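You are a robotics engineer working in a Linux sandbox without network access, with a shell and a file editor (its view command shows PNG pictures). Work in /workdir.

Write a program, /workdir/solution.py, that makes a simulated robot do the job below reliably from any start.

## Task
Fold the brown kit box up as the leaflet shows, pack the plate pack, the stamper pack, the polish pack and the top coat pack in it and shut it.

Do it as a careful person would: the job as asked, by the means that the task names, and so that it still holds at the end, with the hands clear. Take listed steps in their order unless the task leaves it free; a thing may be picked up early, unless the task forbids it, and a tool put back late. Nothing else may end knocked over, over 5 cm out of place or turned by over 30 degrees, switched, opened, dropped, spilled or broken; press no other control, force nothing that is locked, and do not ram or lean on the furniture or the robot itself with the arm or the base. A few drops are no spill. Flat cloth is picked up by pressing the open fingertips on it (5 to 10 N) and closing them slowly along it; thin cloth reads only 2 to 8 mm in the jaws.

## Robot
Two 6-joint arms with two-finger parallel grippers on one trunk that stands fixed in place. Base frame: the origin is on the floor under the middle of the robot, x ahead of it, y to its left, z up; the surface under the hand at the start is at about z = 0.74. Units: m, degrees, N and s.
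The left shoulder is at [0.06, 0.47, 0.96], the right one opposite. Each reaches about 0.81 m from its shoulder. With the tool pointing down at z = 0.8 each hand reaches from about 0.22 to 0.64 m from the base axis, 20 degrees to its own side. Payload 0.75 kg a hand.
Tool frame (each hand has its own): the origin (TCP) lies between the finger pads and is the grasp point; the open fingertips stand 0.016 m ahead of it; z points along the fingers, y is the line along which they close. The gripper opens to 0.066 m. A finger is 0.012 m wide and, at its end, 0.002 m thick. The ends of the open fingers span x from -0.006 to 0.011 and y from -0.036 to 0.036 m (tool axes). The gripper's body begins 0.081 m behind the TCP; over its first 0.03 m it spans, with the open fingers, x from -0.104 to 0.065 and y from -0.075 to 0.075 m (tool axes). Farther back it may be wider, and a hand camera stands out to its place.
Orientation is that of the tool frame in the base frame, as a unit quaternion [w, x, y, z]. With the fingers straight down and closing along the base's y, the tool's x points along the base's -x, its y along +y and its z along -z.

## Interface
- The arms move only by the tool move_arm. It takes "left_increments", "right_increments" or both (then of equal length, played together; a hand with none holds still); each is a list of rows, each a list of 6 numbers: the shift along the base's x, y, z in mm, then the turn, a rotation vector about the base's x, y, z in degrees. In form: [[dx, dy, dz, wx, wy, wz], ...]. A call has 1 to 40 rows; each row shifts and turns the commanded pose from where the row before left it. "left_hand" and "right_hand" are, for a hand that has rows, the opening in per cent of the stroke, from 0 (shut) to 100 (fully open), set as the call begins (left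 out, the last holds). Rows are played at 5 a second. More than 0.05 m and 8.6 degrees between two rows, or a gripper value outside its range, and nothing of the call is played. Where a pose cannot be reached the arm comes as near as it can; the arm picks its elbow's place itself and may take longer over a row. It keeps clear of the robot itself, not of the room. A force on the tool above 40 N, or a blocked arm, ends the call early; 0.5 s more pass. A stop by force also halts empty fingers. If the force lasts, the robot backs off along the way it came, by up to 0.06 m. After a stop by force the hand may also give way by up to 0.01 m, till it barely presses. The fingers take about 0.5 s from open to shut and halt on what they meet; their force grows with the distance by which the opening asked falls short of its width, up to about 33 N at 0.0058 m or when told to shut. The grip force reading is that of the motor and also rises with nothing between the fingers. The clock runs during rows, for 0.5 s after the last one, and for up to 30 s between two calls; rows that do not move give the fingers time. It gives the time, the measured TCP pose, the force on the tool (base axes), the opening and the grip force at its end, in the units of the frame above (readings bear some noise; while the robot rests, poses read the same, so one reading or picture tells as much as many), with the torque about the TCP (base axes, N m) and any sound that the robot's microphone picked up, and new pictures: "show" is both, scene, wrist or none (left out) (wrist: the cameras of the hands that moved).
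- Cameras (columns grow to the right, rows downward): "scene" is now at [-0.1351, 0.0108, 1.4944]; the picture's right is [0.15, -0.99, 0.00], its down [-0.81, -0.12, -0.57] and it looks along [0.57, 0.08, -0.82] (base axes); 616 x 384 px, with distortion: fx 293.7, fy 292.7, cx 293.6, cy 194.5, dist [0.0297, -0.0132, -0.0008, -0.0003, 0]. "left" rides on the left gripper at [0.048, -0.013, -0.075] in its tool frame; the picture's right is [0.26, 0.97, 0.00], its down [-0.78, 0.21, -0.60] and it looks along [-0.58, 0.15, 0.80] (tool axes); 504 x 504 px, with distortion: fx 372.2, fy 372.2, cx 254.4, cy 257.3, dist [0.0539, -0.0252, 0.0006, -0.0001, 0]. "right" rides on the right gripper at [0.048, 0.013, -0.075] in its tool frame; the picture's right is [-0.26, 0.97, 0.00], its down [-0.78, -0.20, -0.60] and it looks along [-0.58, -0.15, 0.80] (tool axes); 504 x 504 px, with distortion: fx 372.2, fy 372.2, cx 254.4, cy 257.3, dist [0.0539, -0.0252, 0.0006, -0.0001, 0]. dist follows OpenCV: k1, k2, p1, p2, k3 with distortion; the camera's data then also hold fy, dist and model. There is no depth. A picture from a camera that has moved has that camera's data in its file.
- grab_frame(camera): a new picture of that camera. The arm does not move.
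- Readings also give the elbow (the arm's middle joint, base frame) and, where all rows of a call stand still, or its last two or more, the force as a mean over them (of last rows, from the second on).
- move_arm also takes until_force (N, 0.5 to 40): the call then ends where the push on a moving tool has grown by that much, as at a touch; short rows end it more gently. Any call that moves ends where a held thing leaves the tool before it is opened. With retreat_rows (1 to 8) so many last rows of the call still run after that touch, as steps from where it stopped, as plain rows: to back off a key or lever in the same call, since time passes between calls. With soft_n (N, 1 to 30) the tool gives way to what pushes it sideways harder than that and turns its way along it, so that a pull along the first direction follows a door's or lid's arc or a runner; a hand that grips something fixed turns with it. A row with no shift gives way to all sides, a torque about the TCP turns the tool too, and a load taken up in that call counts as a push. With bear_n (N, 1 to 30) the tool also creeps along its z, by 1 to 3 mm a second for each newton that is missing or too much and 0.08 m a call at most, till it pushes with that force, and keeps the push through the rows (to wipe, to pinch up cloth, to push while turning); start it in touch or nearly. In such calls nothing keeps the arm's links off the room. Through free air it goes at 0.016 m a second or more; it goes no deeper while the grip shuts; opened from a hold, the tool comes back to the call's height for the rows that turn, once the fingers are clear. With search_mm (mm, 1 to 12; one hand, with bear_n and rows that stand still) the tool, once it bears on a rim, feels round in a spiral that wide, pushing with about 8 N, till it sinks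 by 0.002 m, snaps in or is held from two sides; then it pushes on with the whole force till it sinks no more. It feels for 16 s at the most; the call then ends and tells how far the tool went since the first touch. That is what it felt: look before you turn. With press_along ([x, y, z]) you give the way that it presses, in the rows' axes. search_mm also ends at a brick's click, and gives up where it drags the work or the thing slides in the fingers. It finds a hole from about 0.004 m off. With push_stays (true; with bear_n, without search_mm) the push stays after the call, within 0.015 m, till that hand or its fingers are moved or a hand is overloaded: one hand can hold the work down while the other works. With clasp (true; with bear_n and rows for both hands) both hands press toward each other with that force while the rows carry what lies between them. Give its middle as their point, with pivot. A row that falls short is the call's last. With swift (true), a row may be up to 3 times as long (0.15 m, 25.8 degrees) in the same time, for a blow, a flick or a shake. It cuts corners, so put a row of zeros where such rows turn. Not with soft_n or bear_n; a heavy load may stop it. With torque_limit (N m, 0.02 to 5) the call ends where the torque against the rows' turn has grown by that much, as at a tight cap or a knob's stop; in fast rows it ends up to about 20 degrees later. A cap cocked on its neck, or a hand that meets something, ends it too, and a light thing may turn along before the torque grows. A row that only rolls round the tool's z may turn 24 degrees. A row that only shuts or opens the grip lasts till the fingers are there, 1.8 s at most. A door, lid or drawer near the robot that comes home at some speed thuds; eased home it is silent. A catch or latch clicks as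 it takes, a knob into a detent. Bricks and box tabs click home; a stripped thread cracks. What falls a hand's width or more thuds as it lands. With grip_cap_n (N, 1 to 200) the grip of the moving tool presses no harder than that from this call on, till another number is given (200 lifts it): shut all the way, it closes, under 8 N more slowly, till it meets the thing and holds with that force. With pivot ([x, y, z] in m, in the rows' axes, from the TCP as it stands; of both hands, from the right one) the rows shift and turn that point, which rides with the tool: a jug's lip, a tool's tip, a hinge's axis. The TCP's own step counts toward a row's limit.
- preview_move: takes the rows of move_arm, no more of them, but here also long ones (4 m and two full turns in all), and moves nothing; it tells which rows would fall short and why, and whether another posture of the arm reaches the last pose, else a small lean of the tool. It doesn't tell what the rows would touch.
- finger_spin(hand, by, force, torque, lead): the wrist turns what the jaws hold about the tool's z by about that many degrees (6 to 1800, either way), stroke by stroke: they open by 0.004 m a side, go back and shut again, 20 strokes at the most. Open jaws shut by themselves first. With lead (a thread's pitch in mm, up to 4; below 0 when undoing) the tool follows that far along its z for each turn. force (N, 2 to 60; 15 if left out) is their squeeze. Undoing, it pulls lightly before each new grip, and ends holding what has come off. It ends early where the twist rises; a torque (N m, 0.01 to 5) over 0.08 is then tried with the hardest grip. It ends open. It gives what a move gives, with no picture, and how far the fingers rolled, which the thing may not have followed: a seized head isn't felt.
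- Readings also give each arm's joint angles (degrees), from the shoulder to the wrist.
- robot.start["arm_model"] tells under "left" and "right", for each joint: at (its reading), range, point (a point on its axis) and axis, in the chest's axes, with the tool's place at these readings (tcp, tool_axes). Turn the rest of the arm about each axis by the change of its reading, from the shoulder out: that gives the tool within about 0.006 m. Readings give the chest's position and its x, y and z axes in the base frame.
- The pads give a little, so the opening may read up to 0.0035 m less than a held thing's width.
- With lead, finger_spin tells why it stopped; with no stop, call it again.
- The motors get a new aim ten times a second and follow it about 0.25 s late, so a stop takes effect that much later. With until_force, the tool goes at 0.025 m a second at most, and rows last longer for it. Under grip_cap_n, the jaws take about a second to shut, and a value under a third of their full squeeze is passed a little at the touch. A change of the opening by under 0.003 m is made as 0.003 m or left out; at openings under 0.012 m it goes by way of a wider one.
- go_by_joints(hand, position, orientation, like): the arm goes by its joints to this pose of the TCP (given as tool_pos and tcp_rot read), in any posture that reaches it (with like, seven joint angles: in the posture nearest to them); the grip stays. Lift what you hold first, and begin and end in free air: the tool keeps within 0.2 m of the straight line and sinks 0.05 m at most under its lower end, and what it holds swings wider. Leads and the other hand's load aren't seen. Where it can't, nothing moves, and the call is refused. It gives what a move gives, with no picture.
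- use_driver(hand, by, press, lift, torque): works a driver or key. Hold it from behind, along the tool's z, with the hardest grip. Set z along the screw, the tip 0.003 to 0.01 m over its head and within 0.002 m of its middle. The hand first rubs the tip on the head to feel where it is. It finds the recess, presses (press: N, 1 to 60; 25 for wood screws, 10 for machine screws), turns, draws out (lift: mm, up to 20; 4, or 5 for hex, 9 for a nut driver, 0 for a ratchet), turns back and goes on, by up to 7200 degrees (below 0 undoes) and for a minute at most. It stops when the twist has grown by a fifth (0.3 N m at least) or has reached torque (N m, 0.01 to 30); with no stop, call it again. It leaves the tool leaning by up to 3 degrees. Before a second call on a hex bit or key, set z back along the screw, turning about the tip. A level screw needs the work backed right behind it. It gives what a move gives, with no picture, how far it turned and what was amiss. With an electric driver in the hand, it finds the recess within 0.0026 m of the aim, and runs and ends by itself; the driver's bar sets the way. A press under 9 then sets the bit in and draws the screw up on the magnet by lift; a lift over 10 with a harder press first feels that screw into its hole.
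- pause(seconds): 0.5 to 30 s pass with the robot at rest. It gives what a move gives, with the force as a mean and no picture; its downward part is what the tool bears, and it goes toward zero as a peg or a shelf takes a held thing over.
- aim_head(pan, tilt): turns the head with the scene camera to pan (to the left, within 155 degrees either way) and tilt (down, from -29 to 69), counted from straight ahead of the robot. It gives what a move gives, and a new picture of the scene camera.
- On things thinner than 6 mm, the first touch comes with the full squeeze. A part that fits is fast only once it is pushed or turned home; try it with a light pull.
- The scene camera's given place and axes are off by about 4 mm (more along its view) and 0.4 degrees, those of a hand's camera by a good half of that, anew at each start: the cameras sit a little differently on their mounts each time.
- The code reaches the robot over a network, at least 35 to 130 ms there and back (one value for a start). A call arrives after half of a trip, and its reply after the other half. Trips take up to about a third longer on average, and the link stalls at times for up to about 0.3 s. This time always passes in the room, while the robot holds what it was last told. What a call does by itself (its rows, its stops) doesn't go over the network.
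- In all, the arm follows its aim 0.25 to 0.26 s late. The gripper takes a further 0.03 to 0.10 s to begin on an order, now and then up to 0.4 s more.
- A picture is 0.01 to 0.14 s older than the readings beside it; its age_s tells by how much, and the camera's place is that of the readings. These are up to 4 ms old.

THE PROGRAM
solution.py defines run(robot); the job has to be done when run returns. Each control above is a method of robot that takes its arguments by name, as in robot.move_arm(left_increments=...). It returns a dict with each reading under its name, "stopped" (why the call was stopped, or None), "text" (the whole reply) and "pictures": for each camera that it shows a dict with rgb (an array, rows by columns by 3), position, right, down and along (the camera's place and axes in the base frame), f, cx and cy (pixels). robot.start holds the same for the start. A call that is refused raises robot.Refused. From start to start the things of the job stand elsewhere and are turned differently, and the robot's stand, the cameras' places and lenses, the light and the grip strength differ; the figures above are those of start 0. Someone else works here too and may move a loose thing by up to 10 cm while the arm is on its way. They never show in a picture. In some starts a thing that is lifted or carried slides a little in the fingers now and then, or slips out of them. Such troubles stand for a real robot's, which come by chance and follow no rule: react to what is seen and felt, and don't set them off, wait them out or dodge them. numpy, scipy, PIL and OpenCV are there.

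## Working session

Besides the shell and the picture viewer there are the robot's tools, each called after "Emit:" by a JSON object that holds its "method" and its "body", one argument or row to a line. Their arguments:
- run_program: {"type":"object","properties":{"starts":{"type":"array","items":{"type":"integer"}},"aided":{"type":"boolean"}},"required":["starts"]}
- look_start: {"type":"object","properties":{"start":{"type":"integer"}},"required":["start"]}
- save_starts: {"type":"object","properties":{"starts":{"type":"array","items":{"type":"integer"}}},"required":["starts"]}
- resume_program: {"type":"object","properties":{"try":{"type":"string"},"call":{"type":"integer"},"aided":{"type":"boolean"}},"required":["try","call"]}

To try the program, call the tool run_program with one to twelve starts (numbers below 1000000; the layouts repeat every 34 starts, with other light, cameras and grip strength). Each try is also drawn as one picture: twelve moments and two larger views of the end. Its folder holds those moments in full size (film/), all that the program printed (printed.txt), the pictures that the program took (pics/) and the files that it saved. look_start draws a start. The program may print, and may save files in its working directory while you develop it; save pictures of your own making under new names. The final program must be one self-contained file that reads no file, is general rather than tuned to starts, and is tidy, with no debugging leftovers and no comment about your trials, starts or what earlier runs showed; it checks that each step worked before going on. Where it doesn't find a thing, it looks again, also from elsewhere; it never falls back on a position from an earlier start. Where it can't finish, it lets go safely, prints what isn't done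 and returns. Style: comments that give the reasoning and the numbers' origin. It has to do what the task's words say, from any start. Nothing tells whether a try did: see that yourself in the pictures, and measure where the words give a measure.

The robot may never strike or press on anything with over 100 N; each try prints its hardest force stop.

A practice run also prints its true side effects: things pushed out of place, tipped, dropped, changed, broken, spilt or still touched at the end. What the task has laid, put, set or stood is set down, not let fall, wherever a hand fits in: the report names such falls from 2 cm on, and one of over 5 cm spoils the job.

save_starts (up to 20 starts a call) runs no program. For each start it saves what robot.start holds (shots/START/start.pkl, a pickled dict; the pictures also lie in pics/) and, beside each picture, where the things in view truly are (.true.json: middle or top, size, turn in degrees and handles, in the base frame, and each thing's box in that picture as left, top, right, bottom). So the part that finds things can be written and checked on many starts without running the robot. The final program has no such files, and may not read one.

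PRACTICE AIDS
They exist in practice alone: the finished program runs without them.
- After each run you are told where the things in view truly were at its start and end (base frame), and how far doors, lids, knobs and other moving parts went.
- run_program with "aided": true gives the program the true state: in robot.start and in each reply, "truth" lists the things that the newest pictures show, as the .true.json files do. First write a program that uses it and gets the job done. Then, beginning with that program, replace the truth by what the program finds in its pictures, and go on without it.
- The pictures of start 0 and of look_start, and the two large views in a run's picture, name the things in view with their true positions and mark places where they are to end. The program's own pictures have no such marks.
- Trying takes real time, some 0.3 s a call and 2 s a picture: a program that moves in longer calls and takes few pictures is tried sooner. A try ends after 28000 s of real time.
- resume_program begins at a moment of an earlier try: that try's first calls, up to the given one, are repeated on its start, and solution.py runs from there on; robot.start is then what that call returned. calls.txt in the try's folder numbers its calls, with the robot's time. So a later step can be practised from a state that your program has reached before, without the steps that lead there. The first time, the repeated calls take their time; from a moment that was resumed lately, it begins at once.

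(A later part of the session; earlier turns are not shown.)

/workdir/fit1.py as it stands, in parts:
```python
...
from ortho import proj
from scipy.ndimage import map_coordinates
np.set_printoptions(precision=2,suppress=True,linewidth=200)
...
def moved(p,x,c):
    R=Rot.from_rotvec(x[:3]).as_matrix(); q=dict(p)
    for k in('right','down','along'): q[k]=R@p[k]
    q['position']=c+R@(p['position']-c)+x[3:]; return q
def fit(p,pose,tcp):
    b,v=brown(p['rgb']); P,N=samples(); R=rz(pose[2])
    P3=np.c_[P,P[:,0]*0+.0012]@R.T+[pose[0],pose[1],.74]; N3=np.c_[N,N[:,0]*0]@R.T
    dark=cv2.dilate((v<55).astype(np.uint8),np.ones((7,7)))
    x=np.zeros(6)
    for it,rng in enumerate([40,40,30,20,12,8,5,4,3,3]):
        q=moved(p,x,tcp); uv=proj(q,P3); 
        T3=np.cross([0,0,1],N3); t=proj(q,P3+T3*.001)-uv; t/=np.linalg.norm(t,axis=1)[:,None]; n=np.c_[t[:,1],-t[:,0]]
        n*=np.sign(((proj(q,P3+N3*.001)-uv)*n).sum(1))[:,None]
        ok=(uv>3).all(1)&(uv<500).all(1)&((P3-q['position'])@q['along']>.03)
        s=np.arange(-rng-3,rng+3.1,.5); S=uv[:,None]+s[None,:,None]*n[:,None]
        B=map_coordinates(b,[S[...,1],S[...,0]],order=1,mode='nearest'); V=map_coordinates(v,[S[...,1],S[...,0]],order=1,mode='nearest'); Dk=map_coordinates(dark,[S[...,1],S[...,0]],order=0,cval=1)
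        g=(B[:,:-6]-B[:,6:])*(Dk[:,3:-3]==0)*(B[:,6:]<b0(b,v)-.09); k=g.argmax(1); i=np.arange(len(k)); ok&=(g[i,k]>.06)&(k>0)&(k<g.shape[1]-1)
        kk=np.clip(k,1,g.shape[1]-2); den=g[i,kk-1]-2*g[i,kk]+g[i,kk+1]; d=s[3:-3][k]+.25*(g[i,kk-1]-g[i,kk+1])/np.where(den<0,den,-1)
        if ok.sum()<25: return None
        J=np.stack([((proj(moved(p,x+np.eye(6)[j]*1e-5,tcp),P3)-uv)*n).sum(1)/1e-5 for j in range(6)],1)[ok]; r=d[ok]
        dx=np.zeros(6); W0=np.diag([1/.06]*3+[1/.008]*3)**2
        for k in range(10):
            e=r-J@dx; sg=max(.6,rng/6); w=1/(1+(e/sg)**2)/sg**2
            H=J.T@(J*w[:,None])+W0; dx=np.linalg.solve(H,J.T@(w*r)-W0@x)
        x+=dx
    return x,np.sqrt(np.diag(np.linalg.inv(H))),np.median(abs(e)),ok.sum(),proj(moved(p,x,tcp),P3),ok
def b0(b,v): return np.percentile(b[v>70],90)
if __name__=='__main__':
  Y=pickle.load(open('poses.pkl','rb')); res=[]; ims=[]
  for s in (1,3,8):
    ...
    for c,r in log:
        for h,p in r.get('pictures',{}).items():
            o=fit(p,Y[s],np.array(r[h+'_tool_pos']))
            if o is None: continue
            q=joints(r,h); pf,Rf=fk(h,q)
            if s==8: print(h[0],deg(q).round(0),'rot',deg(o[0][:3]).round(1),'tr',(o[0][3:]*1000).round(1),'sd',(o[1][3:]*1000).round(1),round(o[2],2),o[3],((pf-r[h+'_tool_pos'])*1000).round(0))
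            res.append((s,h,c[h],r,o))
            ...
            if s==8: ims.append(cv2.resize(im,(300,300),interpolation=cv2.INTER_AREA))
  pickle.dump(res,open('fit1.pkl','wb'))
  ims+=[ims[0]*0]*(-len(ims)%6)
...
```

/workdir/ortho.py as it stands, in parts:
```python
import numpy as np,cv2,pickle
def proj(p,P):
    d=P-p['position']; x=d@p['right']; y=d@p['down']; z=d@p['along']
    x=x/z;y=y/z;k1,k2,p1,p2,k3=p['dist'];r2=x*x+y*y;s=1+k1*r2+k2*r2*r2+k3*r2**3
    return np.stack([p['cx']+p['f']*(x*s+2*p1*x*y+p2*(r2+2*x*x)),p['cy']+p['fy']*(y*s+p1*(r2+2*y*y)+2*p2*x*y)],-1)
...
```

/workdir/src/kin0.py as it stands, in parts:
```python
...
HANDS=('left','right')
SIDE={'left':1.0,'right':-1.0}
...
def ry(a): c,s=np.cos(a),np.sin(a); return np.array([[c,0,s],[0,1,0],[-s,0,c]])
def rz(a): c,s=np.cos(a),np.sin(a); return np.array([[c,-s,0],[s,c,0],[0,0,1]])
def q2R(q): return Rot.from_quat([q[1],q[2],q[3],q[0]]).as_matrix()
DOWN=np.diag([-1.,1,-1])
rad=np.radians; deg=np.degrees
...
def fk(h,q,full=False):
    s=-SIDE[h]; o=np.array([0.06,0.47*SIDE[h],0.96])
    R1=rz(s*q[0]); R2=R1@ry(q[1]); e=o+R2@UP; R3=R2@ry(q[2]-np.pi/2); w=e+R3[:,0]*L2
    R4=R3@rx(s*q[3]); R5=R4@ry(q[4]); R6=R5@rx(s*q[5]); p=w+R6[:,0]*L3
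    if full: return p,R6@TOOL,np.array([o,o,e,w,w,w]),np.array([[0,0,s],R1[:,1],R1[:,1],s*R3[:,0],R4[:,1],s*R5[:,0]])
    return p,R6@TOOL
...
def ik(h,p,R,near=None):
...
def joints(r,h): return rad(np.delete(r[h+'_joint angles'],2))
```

View /workdir/v/a.png

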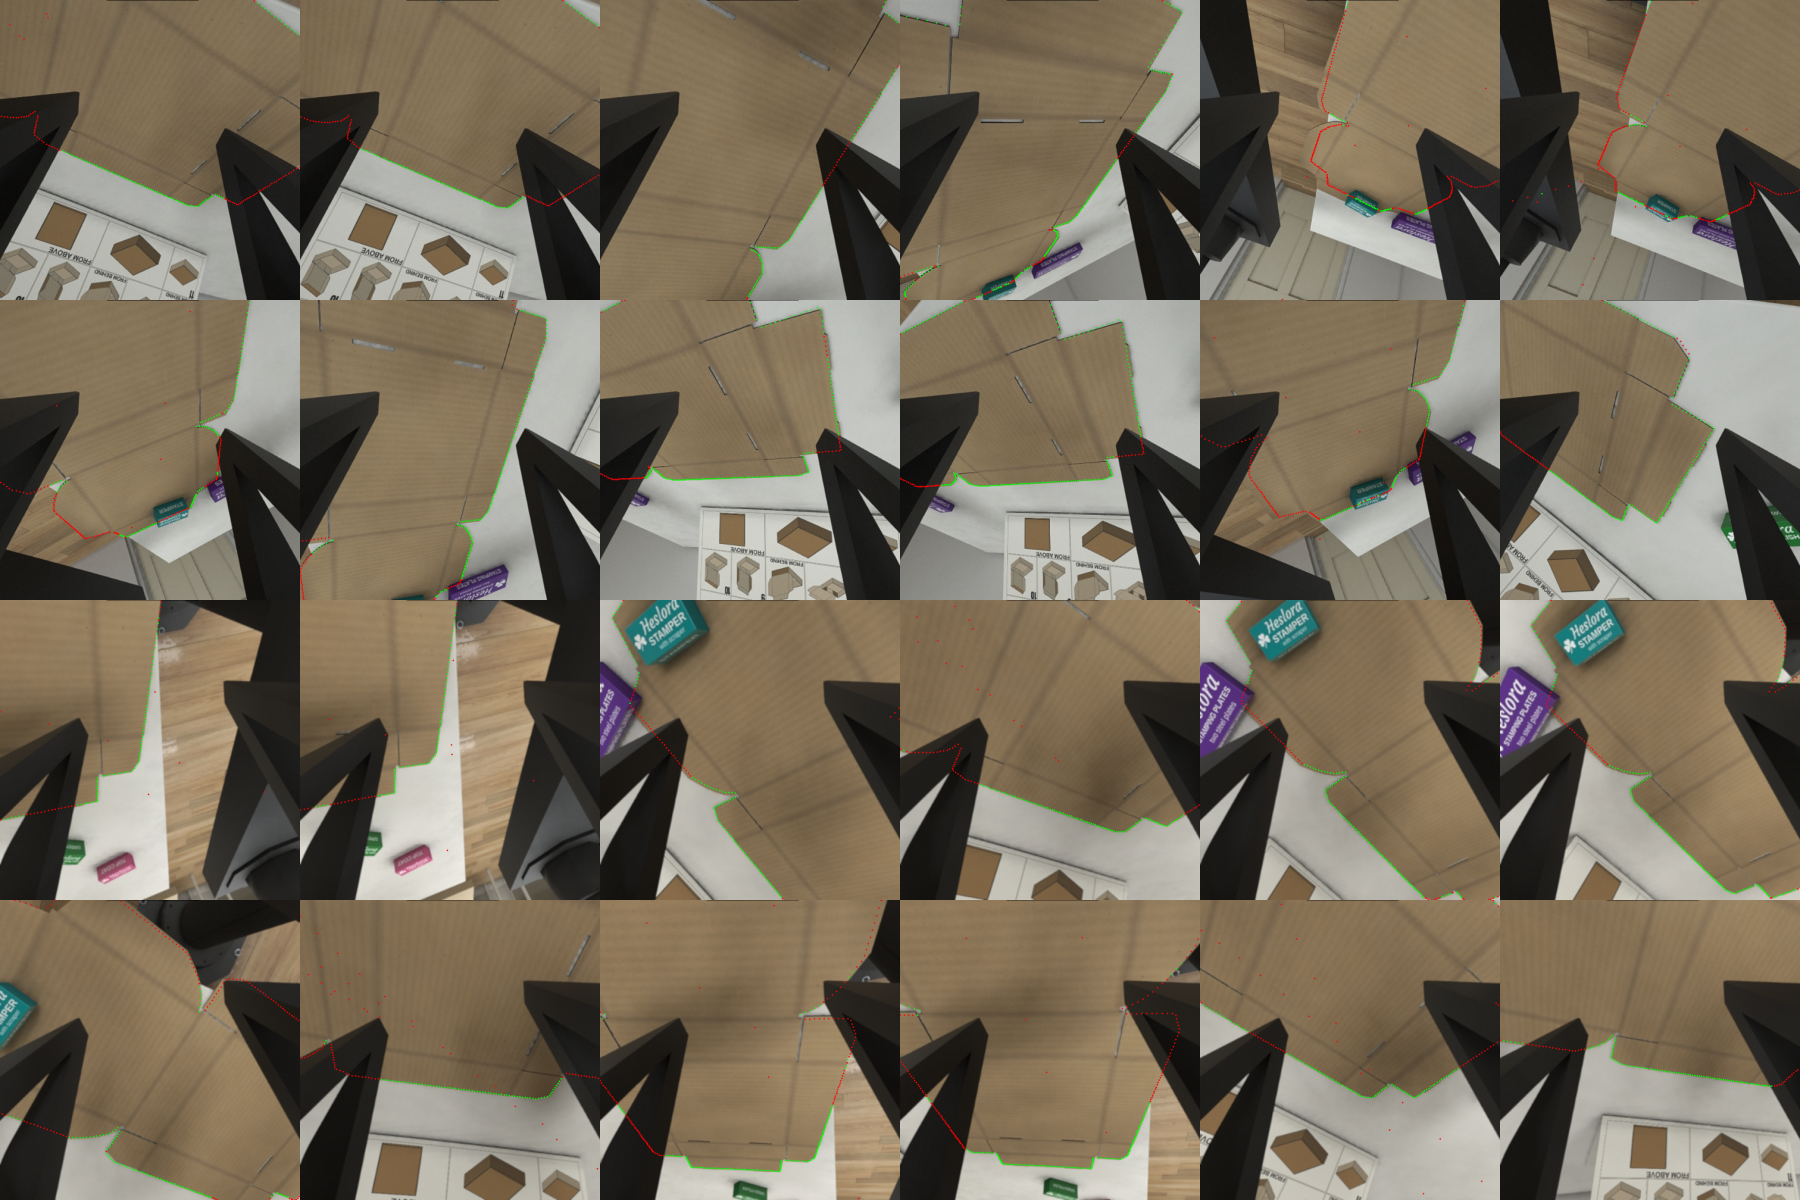

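```bash
cd /workdir; cat > mos.py <<'EOF'
from fit1 import *
res=pickle.load(open('fit1.pkl','rb'));Y=pickle.load(open('poses.pkl','rb'))
S=3
xs=np.arange(-160,160,1/S);ys=np.arange(-215,385,1/S)
YY,XX=np.meshgrid(ys,xs)
acc=np.zeros(XX.shape+(3,));best=np.zeros(XX.shape)
for s,h,c,r,o in res:
    if o[1][3:].max()>0.0008 or o[2]>.45: continue
    p=moved(r['pictures'][h],o[0],np.array(r[h+'_tool_pos'])); cx,cy,a=Y[s]
    P=np.stack([cx+(XX*np.cos(a)-YY*np.sin(a))/1000,cy+(XX*np.sin(a)+YY*np.cos(a))/1000,XX*0+.7412],-1)
    uv=proj(p,P).astype(np.float32); d=P-p['position']; dist=np.linalg.norm(d,axis=-1)
    im=cv2.remap(p['rgb'],uv[...,0],uv[...,1],cv2.INTER_CUBIC).astype(float)
    dark=cv2.dilate(cv2.morphologyEx((p['rgb'].mean(2)<55).astype(np.uint8),cv2.MORPH_OPEN,np.ones((5,5))),np.ones((9,9)))
    w=(cv2.remap(1-dark,uv[...,0],uv[...,1],cv2.INTER_NEAREST)>0)*(d@p['along']>.6*dist)*(-d[...,2]/dist**2)**6
    ins=(abs(XX)<80)&(w>0)&(YY>-190)&(YY<360)
    im/=np.median(im[ins],0)
    acc+=im*w[...,None];best+=w
o=np.clip(acc/np.maximum(best,1e-9)[...,None]*[150,120,85],0,255).astype(np.uint8)[...,::-1].copy()
for y in range(-200,390,50): o[::6,int((y+215)*S)]=(0,0,255);cv2.putText(o,str(y),(int((y+215)*S),12),0,.4,(0,0,255))
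for x in range(-150,160,50): o[int((x+160)*S),::6]=(0,0,255);cv2.putText(o,str(x),(2,int((x+160)*S)),0,.4,(0,0,255))
cv2.imwrite('v/a.png',o)
EOF
python3 mos.py
```

```text
(no output)
```

View /workdir/v/a.png

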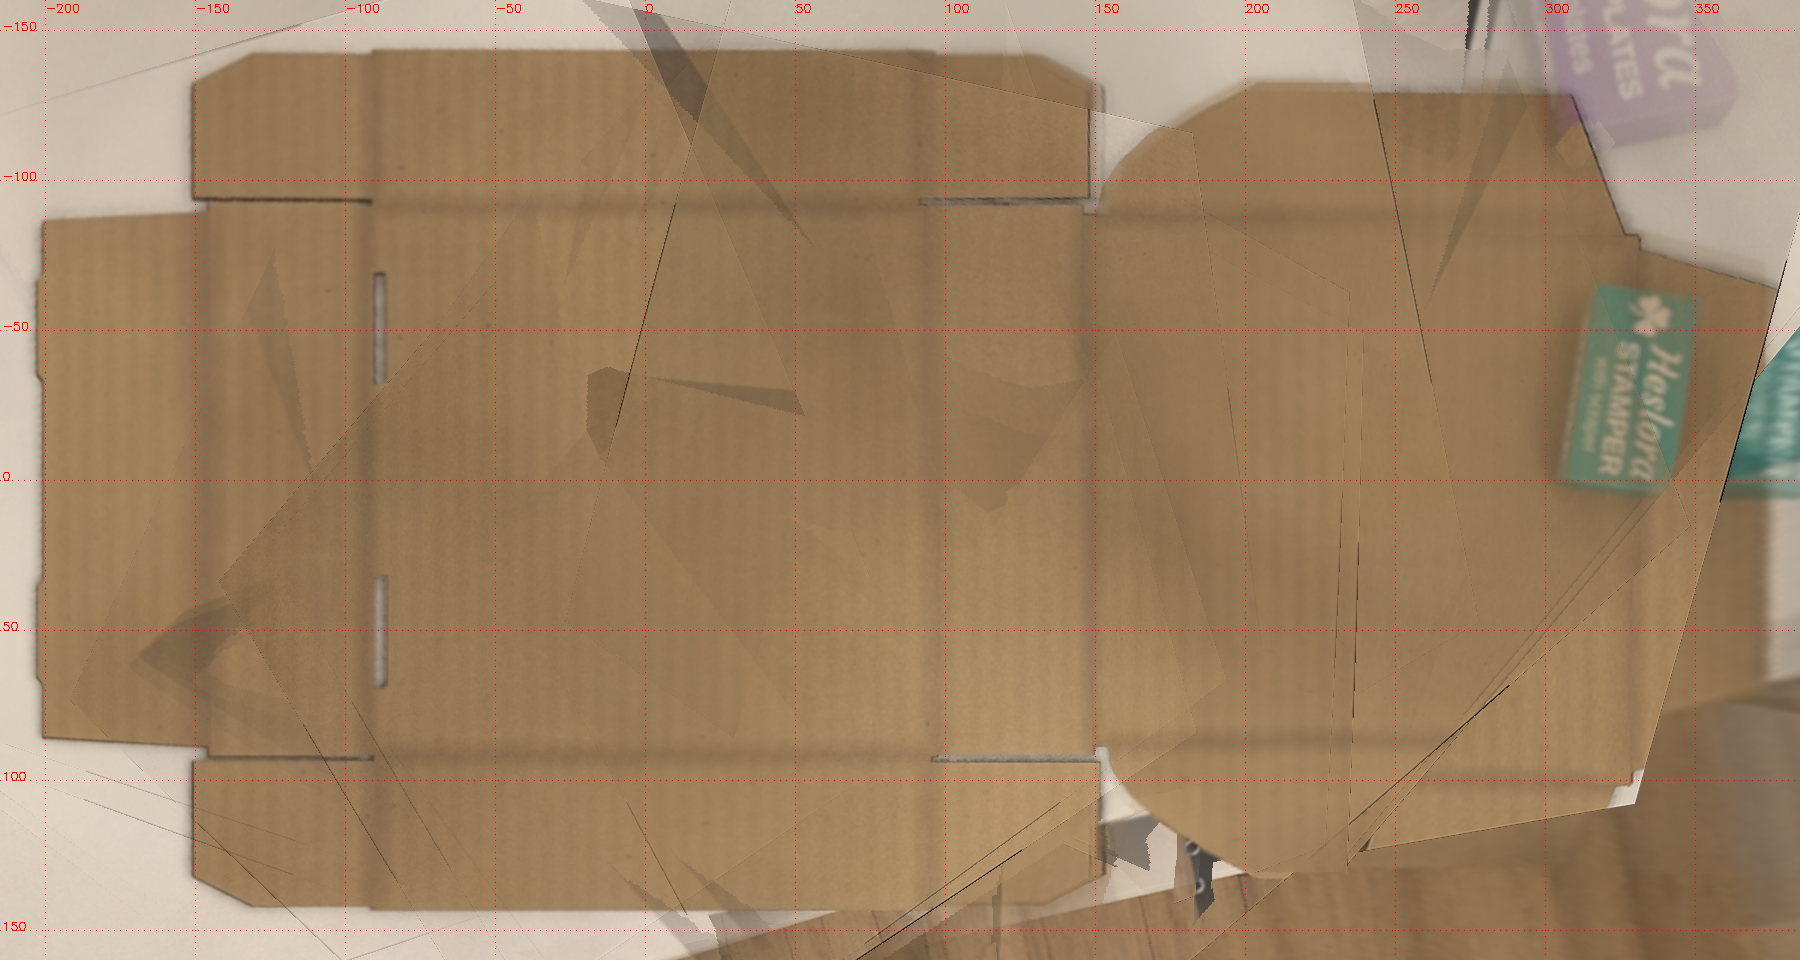

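```bash
cd /workdir; python3 - <<'EOF'
import re
s=open('fit1.py').read()
s=re.sub(r"half=\[.*\]\n","half=[(0,-201.0),(32,-201),(34,-203),(67,-203),(69,-201),(86.3,-201.0),(89.3,-146.5),(93,-146.5),(93.5,-151),(132,-151),(141.7,-131),(141.7,-91.3),(143.2,-91.3),(143.2,93),(141.7,93),(141.7,129),(132,148),(93.5,148),(89,147),(89,151.5),(103,157),(117,173),(130,200),(130,308),(88.5,325),(88,329),(85,329),(72,373),(0,373)]\n",s,1)
s=s.replace("proj(moved(p,x,tcp),P3),ok","proj(moved(p,x,tcp),P3),ok,H-W0,W0").replace("if s==8: print","if 0: print")
open('fit1.py','w').write(s)
EOF
python3 fit1.py; cat > reg.py <<'EOF'
from fit1 import *
res=pickle.load(open('fit1.pkl','rb'))
def jac(h,q):
    p,R,O,A=fk(h,q,True); return np.vstack([A.T,np.cross(A,p-O).T]),p,R,O,A
def grav(h,q):
    J,p,R,O,A=jac(h,q); e,w=O[2],O[3]
    ms=[(0.8,(O[1]+e)/2+0.2*(e-O[1]),1),(0.6,e+(w-e)*.6,2),(0.9,w+R[:,2]*0.1+R[:,0]*-.01,5)]
    return np.array([sum(m*np.cross(c-O[j],[0,0,-9.8])@A[j] for m,c,k in ms if k>=j) for j in range(6)])
for s in (1,3,8):
  for h in HANDS:
    print(s,h)
    for ss,hh,c,r,o in res:
        if (ss,hh)!=(s,h) or o[2]>.45 or o[1][3:].max()>.0012: continue
        q=joints(r,h); J=jac(h,q)[0]
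        qm=ik(h,np.array(r[h+'_tool_pos']),q2R(r[h+'_tcp_rot']),q); qc=ik(h,*c,qm)
        e=np.r_[Rot.from_matrix(q2R(r[h+'_tcp_rot'])@c[1].T).as_rotvec(degrees=True)]
        print(deg(q).round(0),'dq',deg(np.linalg.solve(J,o[0])).round(1),'rot',deg(o[0][:3]).round(1),(o[0][3:]*1000).round(0),'m-c',e.round(1),round(o[2],2))
EOF
python3 reg.py
```

```text
1 left
[ 54.  30.  96. -56.  62. -96.] dq [ 0.6  0.4 -0.6 -1.9  0.4 -0.4] rot [ 1.2 -1.3 -1.7] [ 2. -6.  4.] m-c [ 35.5  -0.7 -60. ] 0.08
[ 13.  32.  79.  -0.  76. -50.] dq [ 1.4  0.3 -0.5 -2.4  0.6  0.9] rot [ 2.3 -0.1 -1.4] [-1. -3.  0.] m-c [ 22.8   4.  -66.4] 0.13
[ 14.  35.  76.  -1.  79. -48.] dq [ 1.4  0.5 -0.7 -2.3  0.7  0.8] rot [ 2.3 -0.1 -1.4] [-0. -3. -0.] m-c [ 21.    5.7 -66.5] 0.11
[ 21.  28. 101. -20.  54. -86.] dq [ 0.9 -1.2  1.9 -2.3 -1.7  1.2] rot [ 1.  -1.6 -1.6] [-2. -1.  2.] m-c [ 22.7  -7.9 -62.4] 0.13
[ 21.  27. 102. -20.  52. -88.] dq [ 0.9 -1.   1.7 -2.4 -1.5  1.2] rot [ 1.1 -1.5 -1.6] [-2. -1.  2.] m-c [ 22.6  -9.1 -63.5] 0.18
1 right
[ 36.  33.  76.  11.  84. -73.] dq [-0.2 -1.7  2.3  2.4 -2.9  2.8] rot [ 2.2 -0.5 -4.2] [-3.  6.  3.] m-c [-0.3  2.1 -0.7] 0.12
[ 36.  34.  76.  12.  83. -73.] dq [-0.3 -1.1  0.7  2.1 -1.5  2.6] rot [ 1.8 -0.2 -3.8] [0. 6. 6.] m-c [-0.2  1.7 -0.1] 0.09
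[ 27.  38.  66.   8.  84. -56.] dq [ 0.2 -3.2  3.8  1.7 -2.7  4.1] rot [ 1.7 -1.  -4.6] [-7.  4. 10.] m-c [0.5 2.2 0.5] 0.31
[21. 26. 97. 44. 44. 23.] dq [-1.8 -2.9  7.9 10.3 -6.8 -8.5] rot [ 4.5 -2.5 -4.5] [ -4. -12.  -3.] m-c [-0.3  0.4 -0.5] 0.38
[ 41.  37.  65.  -5.  75. -58.] dq [-0.  -1.8  2.3  2.2 -2.6  3.4] rot [ 3.3 -0.2 -3.6] [-5.  6.  5.] m-c [-0.7  2.9 -0.1] 0.2
[ 39.  24.  89.  18.  65. -17.] dq [-0.3 -1.2  1.3  2.4 -2.3  2.9] rot [ 2.5  0.3 -4.7] [0. 5. 6.] m-c [-0.2  1.5 -0.8] 0.12
[ 51.  29.  78. -21.  61. -47.] dq [ 0.2 -1.6  1.8  2.1 -2.2  3.5] rot [ 4.2  0.5 -3. ] [-7.  5.  3.] m-c [-1.   2.9  0.1] 0.15
3 left
[ 45.  36.  68.   6.  73. -64.] dq [-1.5 -1.   1.3  2.1  0.6 -0.1] rot [-0.8  2.1  1.9] [ 0. 10.  3.] m-c [0.7 2.  0.7] 0.28
[ 28.  21. 107.  26.  58. -69.] dq [-0.9 -0.2 -0.   1.5  1.6  1.3] rot [-0.6  2.2  2.5] [-2.  2.  4.] m-c [ 0.2  2.4 -0.1] 0.26
[56. 45. 58. -8. 93. 58.] dq [-0.2  0.2 -1.2  1.6  1.9  1.9] rot [-0.1  1.2  2.7] [-4. -1.  4.] m-c [ 0.1 -0.2 -0.1] 0.15
[ 43.  38.  76.   9.  76. -54.] dq [-1.1 -0.4  0.1  1.6  1.5  0.9] rot [-0.1  2.   2.5] [-1.  5.  5.] m-c [-0.3  1.5  0.5] 0.3
[ 41.  37.  80.  10.  73. -56.] dq [-1.1 -0.4  0.   1.6  1.6  1. ] rot [-0.1  1.9  2.6] [-1.  5.  5.] m-c [0.9 2.5 0.8] 0.2
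[ 34.  30.  83.  24.  77. -65.] dq [-1.3 -0.1 -0.   1.5  1.7  0.9] rot [-0.3  2.3  2. ] [0. 6. 4.] m-c [0.7 2.5 0.2] 0.29
[ 26.  15. 102.  21.  74.  -3.] dq [-0.7 -0.3 -0.3  1.5  1.8  1.7] rot [-0.5  2.1  2.4] [-3.  0.  6.] m-c [-0.5  0.8  0.2] 0.11
[ 25.  14. 105.  22.  73.  -4.] dq [-0.7 -0.3 -0.3  1.5  1.8  1.7] rot [-0.5  2.1  2.4] [-3. -0.  6.] m-c [-0.3  0.7  0.5] 0.13
[ 34.   2. 130.  42.  29.  27.] dq [-0.3 -0.3 -0.2  1.8  1.4  1.7] rot [-1.6  2.3  2.2] [-2. -2.  4.] m-c [0.5 0.3 0.6] 0.14
3 right
[ 50.  25. 100. -12.  73. -42.] dq [-2.1 -0.6  0.5  5.4 -0.5 -0.8] rot [ 3.4  3.3 -4.4] [-5. -0. -1.] m-c [-0.5  1.9 -1.2] 0.2
[ 45.  38.  62.   7.  89. -54.] dq [-1.8 -1.7  2.8  5.  -2.3 -0.4] rot [ 4.4  2.6 -2.5] [-3.  0.  3.] m-c [-0.5  1.7 -0.1] 0.16
[50. 34. 81. 22. 63.  3.] dq [-1.4 -1.5  2.3  5.  -2.4 -0.2] rot [ 3.8  2.3 -4.1] [1. 2. 7.] m-c [-0.6  1.1 -0.4] 0.11
[52. 34. 80. 22. 63.  7.] dq [-1.2 -1.2  1.8  4.8 -2.2  0.3] rot [ 3.6  2.4 -4.2] [1. 4. 7.] m-c [ 0.2  0.8 -0.2] 0.17
[ 57.  32.  86.  -6.  41. -71.] dq [-1.9 -1.6  2.9  4.9 -2.8 -0.3] rot [ 3.6  2.8 -3.6] [ 2. -8.  1.] m-c [-1.4  2.3 -0.4] 0.1
[ 51.  -5. 129. -31.  42. -29.] dq [-0.9 -1.5  1.9  4.  -1.2  1.6] rot [ 3.6  2.4 -4. ] [-9. -5. -4.] m-c [-0.5  2.3  0.8] 0.33
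8 left
[ 53.  20. 116. -41.  28. -12.] dq [ 1.9 -0.2  1.2 -2.5 -2.8  6.1] rot [-3.5 -0.4  0.4] [-11. -14.  -1.] m-c [ 0.7  2.  -0.5] 0.31
[ 54.  38.  71.  -4.  52. -74.] dq [ 1.2 -0.7  2.4 -1.4 -5.1  4.1] rot [-3.  -1.9  1.9] [ -4. -10.  -2.] m-c [0.7 1.9 0. ] 0.26
[ 58.  34.  72. -22.  74. -41.] dq [ 1.  -0.9  2.5 -0.8 -4.4  3.9] rot [-3.2 -2.3  0.9] [-3. -9. -4.] m-c [ 1.   2.6 -0.1] 0.3
[ 38.   8. 118.  18.  40. -24.] dq [ 2.1 -1.2  2.2 -1.2 -4.6  4.7] rot [-1.  -2.3  2.8] [-4. -7. -0.] m-c [-0.3  1.2 -0.6] 0.15
[ 39.   7. 119.  16.  41. -23.] dq [ 2.2 -1.2  2.1 -1.5 -4.5  5.1] rot [-1.  -2.4  2.8] [-5. -7. -0.] m-c [ 0.2  1.7 -0.2] 0.23
[ 30.   7. 125.  42.  45. -10.] dq [ 2.2 -1.4  2.4  0.1 -4.8  3.5] rot [ 0.8 -1.6  3.3] [-5. -4. -3.] m-c [-0.3  0.  -0.2] 0.08
8 right
[ 57.  45.  58.  17.  80. -46.] dq [-1.5 -0.3  0.5  2.7  0.9 -2.4] rot [1.2 2.5 0.4] [ 3. -5.  3.] m-c [-0.9  1.7 -0.6] 0.07
[ 41.  16.  96.  -5.  79. -12.] dq [-2.   0.8 -2.   2.4  2.4 -2.8] rot [ 1.1  2.9 -0.3] [ 4. -3.  4.] m-c [ 0.1  1.5 -0.5] 0.2
[ 40.  13. 100.  -5.  76. -12.] dq [-1.9  0.7 -1.7  2.4  2.2 -2.7] rot [ 1.1  2.7 -0.3] [ 3. -3.  3.] m-c [ 0.3  1.7 -0.2] 0.13
[ 39.  15. 104.  12.  76.  -3.] dq [-0.8  0.2 -0.4  1.6  0.7 -0.9] rot [ 1.2  1.3 -0.6] [1. 1. 2.] m-c [0.9 0.2 0.1] 0.28
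[ 50.  13. 119.  -4.  40. -39.] dq [-1.9 -0.2 -0.8  2.9  2.3 -3.4] rot [-0.1  2.2 -0.6] [ 3. -6.  3.] m-c [-0.4  2.   0.1] 0.14
[ 48.  15. 117.  -4.  39. -40.] dq [-2.  -0.4 -0.4  3.1  1.9 -3.6] rot [ 0.1  2.1 -0.5] [ 3. -7.  3.] m-c [0.4 1.5 0.6] 0.13<stdin>:3: DeprecationWarning: 'count' is passed as positional argument
```

```bash
cd /workdir; cat > reg2.py <<'EOF'
import sys; sys.path.insert(0,'src')
from kin0 import *
from scipy.optimize import least_squares
np.set_printoptions(precision=2,suppress=True,linewidth=200)
for s in (3,8):
  st,log=pickle.load(open(f'runs/004_start{s}/log.pkl','rb'))
  for h in HANDS:
    R0=q2R(st[h+'_tcp_rot'])
    L=[(c[h],ik(h,np.array(r[h+'_tool_pos']),q2R(r[h+'_tcp_rot']),joints(r,h))) for c,r in log]
    L=[l for i,l in enumerate(L) if l[1] is not None and (i==0 or np.abs(l[0][0]-L[i-1][0][0]).max()>0)]
    def errs(x):
        E=[];prev=joints(st,h);D=[]
        for (p,R),qm in L:
            qc=ik(h,p+x[:3]/1000,R@Rot.from_rotvec(rad(x[3:6])).as_matrix(),qm)
            if qc is None: qc=qm
            E.append(deg(qm-qc));D.append(deg(qm-prev));prev=qm
        return np.array(E),np.array(D)
    def f(x):
        E,D=errs(x); return ((E+np.clip(D/.5,-1,1)*x[6:12]-x[12:18])*(abs(D)>.5)).ravel()
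    o=least_squares(f,np.zeros(18),loss='soft_l1',f_scale=.2)
    print(s,h,'dp',o.x[:3],'dR',o.x[3:6],'down-R0',Rot.from_matrix(R0.T@DOWN).as_rotvec(degrees=True),'fric',o.x[6:12],'sag',o.x[12:],'rms',f(o.x).reshape(-1,6).std(0))
E,D=errs(o.x)
for e,d,l in zip(E,D,L): print(deg(l[1]).round(0),d.round(1),e)
EOF
python3 reg2.py
```

```text
3 left dp [ 1.27 -1.24  9.72] dR [ 0.73 -1.13 20.73] down-R0 [ 0.8  -0.8  -0.23] fric [0.21 0.55 0.53 0.17 0.13 0.3 ] sag [-0.03  0.92  0.79 -0.13 -0.32 20.93] rms [0.15 0.37 0.34 0.16 0.2  0.3 ]
3 right dp [-0.12  0.88 10.34] dR [-1.08 -0.71  4.69] down-R0 [-1.15 -0.69  0.23] fric [0.2  0.65 0.54 0.17 0.01 0.37] sag [ 0.09  1.32  0.61 -0.09 -0.18 -4.5 ] rms [0.12 0.33 0.31 0.16 0.25 0.17]
8 left dp [-3.22 -0.86 10.16] dR [  1.08  -0.95 -17.07] down-R0 [ 0.92 -0.8  -0.11] fric [0.27 0.54 0.54 0.15 0.07 0.28] sag [ -0.32   1.67  -0.01   0.     0.01 -17.49] rms [0.12 0.23 0.31 0.17 0.18 0.19]
8 right dp [-1.37 -1.46  9.06] dR [-1.01 -0.74  4.87] down-R0 [-0.92 -0.57  0.46] fric [0.25 0.68 0.42 0.17 0.06 0.39] sag [-0.03  1.41  0.12  0.05  0.   -4.67] rms [0.12 0.23 0.31 0.14 0.23 0.22]
[ 17.  -9. 111.   0.  78.  17.] [-42.6 -19.6  35.8   0.3 -17.3 -42.1] [ 0.7   1.49 -0.26 -0.33 -0.08 -3.99]
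[ 57.  45.  58.  17.  80. -46.] [ 39.3  54.1 -53.   16.6   1.9 -63.5] [-0.13  0.85  0.91 -0.33 -0.34 -4.45]
[ 57.  45.  57.  18.  81. -47.] [-0.  -0.  -1.3  0.6  1.5 -0.5] [ 0.26  2.11  0.13 -0.26  0.19 -4.38]
[ 57.  45.  57.  18.  80. -47.] [-0.   0.2 -0.   0.1 -1.1 -0.1] [-0.21  1.07  0.12 -0.24  0.28 -5.03]
[ 52.  19. 104. -16.  69.   4.] [ -4.5 -26.1  47.4 -33.9 -11.2  51.1] [-0.    2.09 -0.52  0.4   0.09 -5.52]
[ 51.  20. 102. -16.  71.   4.] [-0.8  1.2 -2.5 -0.3  2.3 -0.5] [ 0.18  0.72  0.67  0.1  -0.27 -4.49]
[ 52.  17. 107. -16.  68.   6.] [ 0.7 -3.5  5.6 -0.  -3.   1.6] [-0.44  1.88 -0.11  0.13 -0.37 -5.12]
[54. 24. 91. -1. 63. 20.] [  2.3   7.2 -16.8  15.5  -5.6  14.8] [-0.33  0.78  0.37  0.04  0.43 -5.05]
[54. 25. 91.  1. 61. 20.] [-0.   1.  -0.   2.1 -1.9 -0.9] [ 0.36  0.73  0.43 -0.16  0.23 -4.15]
[56. 25. 90. -3. 63. 24.] [ 1.4 -0.  -0.3 -4.3  1.8  4.6] [-0.16  1.19  0.48  0.18  0.08 -5.01]
[ 41.  15.  96.  -5.  79. -12.] [-14.8  -9.6   6.1  -1.7  16.5 -35.7] [ 0.28  2.29 -0.48 -0.01 -0.13 -4.24]
[ 39.  15.  97.  -4.  79. -16.] [-1.8 -0.   0.8  0.6 -0.5 -4.4] [ 0.22  1.69 -0.48 -0.17  0.14 -4.2 ]
[ 40.  13. 100.  -5.  76. -12.] [ 0.9 -2.9  2.9 -0.4 -2.2  4. ] [-0.26  1.94 -0.3   0.21  0.02 -5.09]
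[ 39.  15. 104.  12.  76.  -3.] [-0.8  2.   3.9 16.9 -0.7  8.8] [ 0.31  0.86 -0.47 -0.13  0.03 -4.97]
[ 39.  15. 104.  12.  76.  -3.] [-0.   0.1  0.1  0.   0.7  0.7] [ 0.22  0.95 -0.38 -0.1  -0.27 -4.91]
[ 37.  15. 104.  14.  77.  -5.] [-1.7  0.5  0.2  1.5  0.6 -2.5] [ 0.27  0.79  0.07 -0.2  -0.05 -4.55]
[56. 41. 60. -1. 77. 41.] [ 18.5  26.  -43.8 -14.8  -0.4  46.5] [-0.39  0.6   1.47  0.28 -0.56 -5.33]
[56. 41. 59. -0. 77. 42.] [-0.   0.2 -1.8  1.   0.8  0.6] [-0.33  1.51  0.16  0.1   0.11 -5.21]
[56. 41. 63. -4. 75. 42.] [ 0.  -0.7  4.4 -3.9 -2.7 -0.4] [-0.47  2.39  0.04  0.15 -0.23 -4.9 ]
[ 50.  13. 119.  -4.  40. -39.] [ -6.  -27.3  55.9   0.3 -34.9 -81. ] [ 0.13  1.71 -0.1  -0.04 -0.12 -4.58]
[ 49.  14. 116.  -2.  44. -44.] [-0.6  0.3 -3.1  1.9  4.1 -5. ] [ 0.31  0.7   0.5  -0.22  0.1  -4.  ]
[ 48.  15. 117.  -4.  39. -40.] [-0.9  1.4  1.2 -2.  -5.   4.4] [ 0.18  0.6  -0.11  0.31  0.11 -5.32]
[61. 49. 40. -8. 93. 22.] [ 12.9  33.9 -77.   -3.9  53.8  62.4] [-0.19  0.68  1.21  0.   -0.49 -4.96]
[60. 45. 50. -7. 86. 23.] [-1.  -3.7  9.8  1.  -6.5  0.5] [ 0.14  2.53 -0.1   0.35 -0.11 -4.98]
[63. 44. 51. -9. 87. 23.] [ 2.2 -1.2  0.7 -2.7  0.9  0.4] [-0.29  2.64 -0.5   0.39  0.48 -5.07]
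[ 48.  14. 102.   1.  56.  27.] [-14.8 -29.6  51.1   9.9 -31.1   3.2] [ 0.2   2.34 -0.61 -0.05  0.24 -4.27]
[ 46.  13. 103.   3.  54.  22.] [-2.  -1.2  1.4  2.1 -2.3 -4.3] [ 0.15  2.09 -0.5  -0.1   0.31 -4.3 ]
[ 47.  13. 102.   0.  55.  26.] [ 1.2  0.  -1.4 -2.3  1.4  4.1] [-0.31  1.39  0.29  0.25  0.15 -4.92]
[ 17.  -9. 112.   1.  78.  17.] [-30.2 -22.3  10.3   0.4  22.7  -9.5] [ 0.21  1.58  0.38  0.07 -0.32 -4.34]
```

```bash
cd /workdir
cat > src/mot0.py <<'EOF'
FRIC=rad([.25,.6,.5,.17,.15,.35]); SAG=rad([0,1.4,.3,0,0,0])
TIP=0.016
def slerp(Ra,Rb,t): return Rot.from_rotvec(Rot.from_matrix(Rb@Ra.T).as_rotvec()*t).as_matrix()@Ra
def ang(Ra,Rb): return Rot.from_matrix(Rb@Ra.T).magnitude()
def jac(h,q):
    p,R,O,A=fk(h,q,True); return np.vstack([A.T,np.cross(A,p-O).T])
def frame(z,y):
    z=np.array(z,float);z/=np.linalg.norm(z); y=np.array(y,float); y=y-z*(y@z); y/=np.linalg.norm(y); return np.c_[np.cross(y,z),y,z]
class Arm:
    def __init__(s,h,r):
        s.h=h; s.off=np.zeros(6); s.q=joints(r,h); s.read(r); s.cmd=(np.array(r[h+'_tool_pos'])+[0,0,.01],DOWN); s.bias=SAG.copy(); s.dir=np.zeros(6); s.goal=None; s.corr=np.zeros(3)
        s.goal=s.pose()
    def read(s,r):
        h=s.h; q=joints(r,h); R=q2R(r[h+'_tcp_rot'])
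        for i in range(2):
            p,Rq=fk(h,q); e=np.r_[Rot.from_matrix(R@Rq.T).as_rotvec()/.002,(r[h+'_tool_pos']-p)/.0001]; J=jac(h,q)/np.array([.002]*3+[.0001]*3)[:,None]
            q=q+np.linalg.solve(J.T@J+np.eye(6)/.0006**2,J.T@e+(joints(r,h)-q)/.0006**2)
        s.q=q; s.gap=r[h+'_finger_gap']; s.F=np.array(r[h+'_contact_force'])
    def pose(s):
        p,R=fk(s.h,s.q+s.off); return p+s.corr,R
class Rig:
    def __init__(s,robot):
        s.robot=robot; s.last=robot.start; s.arm={h:Arm(h,robot.start) for h in HANDS}; s.log=[]; s.n=0
    def move(s,paths,v=0.1,w=35,hold=1,show=None,free=True,grip=None,**k):
        """paths: hand -> list of (p,R) true TCP poses"""
        poses={h:[] for h in paths}; m=max(len(P) for P in paths.values())
        for i in range(m):
            n=1;seg={}
            for h,P in paths.items():
                a=(poses[h] or [s.arm[h].goal])[-1]; b=P[min(i,len(P)-1)]; seg[h]=(a,b)
                n=max(n,int(np.ceil(max(np.linalg.norm(b[0]-a[0])/(v*.2),deg(ang(a[1],b[1]))/(w*.2)))))
            for h,(a,b) in seg.items(): poses[h]+=[(a[0]+(b[0]-a[0])*t,slerp(a[1],b[1],t)) for t in np.arange(1,n+1)/n]
        rows={}
        for h,P in poses.items():
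            A=s.arm[h]; q=A.q.copy(); rows[h]=[]; A.moved=np.zeros(6)
            for p,R in P:
                qt=ik(h,p-A.corr,R,q+A.off)
                if qt is None: raise RuntimeError(f'unreachable {h} {p}')
                qt=qt-A.off; A.dir=np.clip(A.dir+(qt-q)/rad(.08),-1,1); A.moved+=abs(qt-q); q=qt
                qc=qt+FRIC*A.dir-A.bias; c=fk(h,qc)
                rows[h].append(list((c[0]-A.cmd[0])*1000)+list(Rot.from_matrix(c[1]@A.cmd[1].T).as_rotvec(degrees=True))); A.cmd=c
            rows[h]+=[[0]*6]*hold; A.goal=P[-1]; A.qt=qt
        N=len(rows[h])
        for i in range(0,N,40):
            kk=dict(k)
            if show and i+40>=N: kk['show']=show
            for h,g in (grip or {}).items(): kk[h+'_hand']=g
            r=s.robot.move_arm(**{h+'_increments':x[i:i+40] for h,x in rows.items()},**kk); s.n+=1
            s.take(r)
            if r['stopped']: print('STOP',s.n,r['stopped']); break
        for h in paths:
            A=s.arm[h]
            if free and not r['stopped']: A.bias=A.bias+np.where(A.moved>rad(.4),.6,0)*(A.q-A.qt)
        return r
    def take(s,r):
        s.last=r
        for A in s.arm.values(): A.read(r)
        t=r['text'].split('\n')
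        for l in t:
            if 'sound' in l or 'hear' in l: print('   ',l)
    def go(s,h,p,R,tol=None,**k):
        r=s.move({h:[(np.array(p,float),R)]},**k)
        k.pop('grip',None)
        for i in range(3):
            if tol is None or np.linalg.norm(s.arm[h].pose()[0]-p)<tol: break
            r=s.move({h:[(np.array(p,float),R)]},**k)
        return r
EOF
python3 - <<'EOF'
s=open('fit1.py').read()
o=open('ortho.py').read()
o=o[o.index('def proj'):o.index("if __name__")]
s=s[s.index('from scipy.ndimage'):s.index("if __name__")]
open('src/vis0.py','w').write(o+s+'''
def truth(r):
    return {t['name'].replace('brown kit box ','') :t for t in r['truth']}
def boxpose(r):
    T=truth(r); b=T['brown kit box']; c=np.array(b['centre']); yaw=rad(b['yaw'])
    for n in('lid flap','lid','back wall'):
        if n in T and (n=='back wall' or abs(T[n]['pivot'][2]-.741)<.002):
            d=np.array(T[n]['pivot'])-c; yaw=np.arctan2(d[1],d[0])-np.pi/2; break
    return c[0],c[1],yaw
def angs(r):
    T=truth(r); b=T.get('brown kit box',{})
    return ' '.join(f"{''.join(w[0] for w in n.split())}={t['now']:.0f}" for n,t in sorted(T.items()) if 'now' in t and abs(t['now'])>.5)+f" | {b.get('centre')} {b.get('yaw')} t{b.get('tilt')}"
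def calib(rig,h,pose,views):
    A=rig.arm[h]; H=np.eye(6)/rad(3)**2; g=np.zeros(6)
    for p,R in views:
        r=rig.go(h,p,R,show='wrist',v=.2,hold=2); pic=r['pictures'][h]; tcp=np.array(r[h+'_tool_pos'])
        o=fit(pic,pose,tcp)
        if o is None or o[2]>.5: print('bad view'); continue
        C=np.linalg.inv(o[6]+o[7])+np.diag([rad(.3)]*3+[.0015]*3)**2; J=jac(h,A.q); W=np.linalg.inv(C)
        H+=J.T@W@J; g+=J.T@W@o[0]; A.off=np.linalg.solve(H,g); A.goal=A.pose()
        print(h,'off',deg(A.off),'res',(o[0]-J@A.off)[3:]*1000,o[1][3:]*1000,o[2])
''')
EOF
cat > src/e2.py <<'EOF'
def run(robot):
    rig=Rig(robot); pose=boxpose(robot.start); B=rz(pose[2]); O=np.array([pose[0],pose[1],.74])
    W=lambda x,y,z=0: O+B@np.array([x,y,z])/1000
    ex,ey=B[:,0],B[:,1]
    if ex[0]>0: sx=-1
    else: sx=1
    rig.move({h:[(np.array([.33,.33*SIDE[h],.98]),DOWN)] for h in HANDS},v=.2)
    for h in HANDS:
        s=SIDE[h]
        calib(rig,h,pose,[(np.array([.33,.2*s,.95]),rz(-s*rad(a))@ry(rad(10))@DOWN) for a in (20,60)]+[(np.array([.36,.1*s,.88]),rz(-s*rad(40))@ry(rad(-10))@rz(rad(-s*10))@DOWN)])
        rig.go(h,[.33,.33*s,.95],DOWN,v=.2)
    # look at the right hand's fingers
    def rep(tag,r=None):
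        r=robot.grab_frame(camera='scene'); rig.n+=1
        print(rig.n,tag,angs(r),'L',(B.T@(tip('left')-O)*1000).round(1),rig.arm['left'].F)
    def tip(h):
        p,R=rig.arm[h].pose(); return p+R@loc
    loc=np.zeros(3)
    Rr=frame([0.1,.45,-1],[1,0,0]); 
    if Rr[:,0]@DOWN[:,0]<-.5: pass
    Rr=frame([0.1,.45,-1],[-1,0.3,0])
    rig.go('right',W(0,50,40)-Rr[:,2]*TIP,Rr,grip={'right':0},tol=.002)
    rig.go('right',W(0,50,-10)-Rr[:,2]*TIP,Rr,v=.03,free=False)
    p,R=rig.arm['right'].pose(); print('hold',(B.T@(p+R[:,2]*TIP-O)*1000),rig.arm['right'].F)
    a=rad(25); inn=-sx*ex
    Rl=frame(inn*np.sin(a)+[0,0,-np.cos(a)],inn)
    loc=np.array([0,-.033,TIP])
    go=lambda x,z,**k: rig.go('left',W(sx*x,-40,z)-Rl@loc,Rl,**k)
    go(158,40); go(158,12,tol=.001,show='wrist'); rep('hover')
    for z in (4,0,-3,-6): go(158,z,v=.02,free=False); rep(f'z{z}')
    for x in (150,146,143,140,138): go(x,-3,v=.02,free=False,show='wrist'); rep(f'x{x}')
    for x,z in ((138,2),(137,6),(135,12),(131,20),(120,25),(105,25)): go(x,z,v=.02,free=False,show='wrist'); rep(f'x{x} z{z}')
    go(160,30); rep('off')
    print('\n'*5)
EOF
cat src/kin0.py src/mot0.py src/vis0.py src/e2.py > solution.py
```

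```text
(no output)
```

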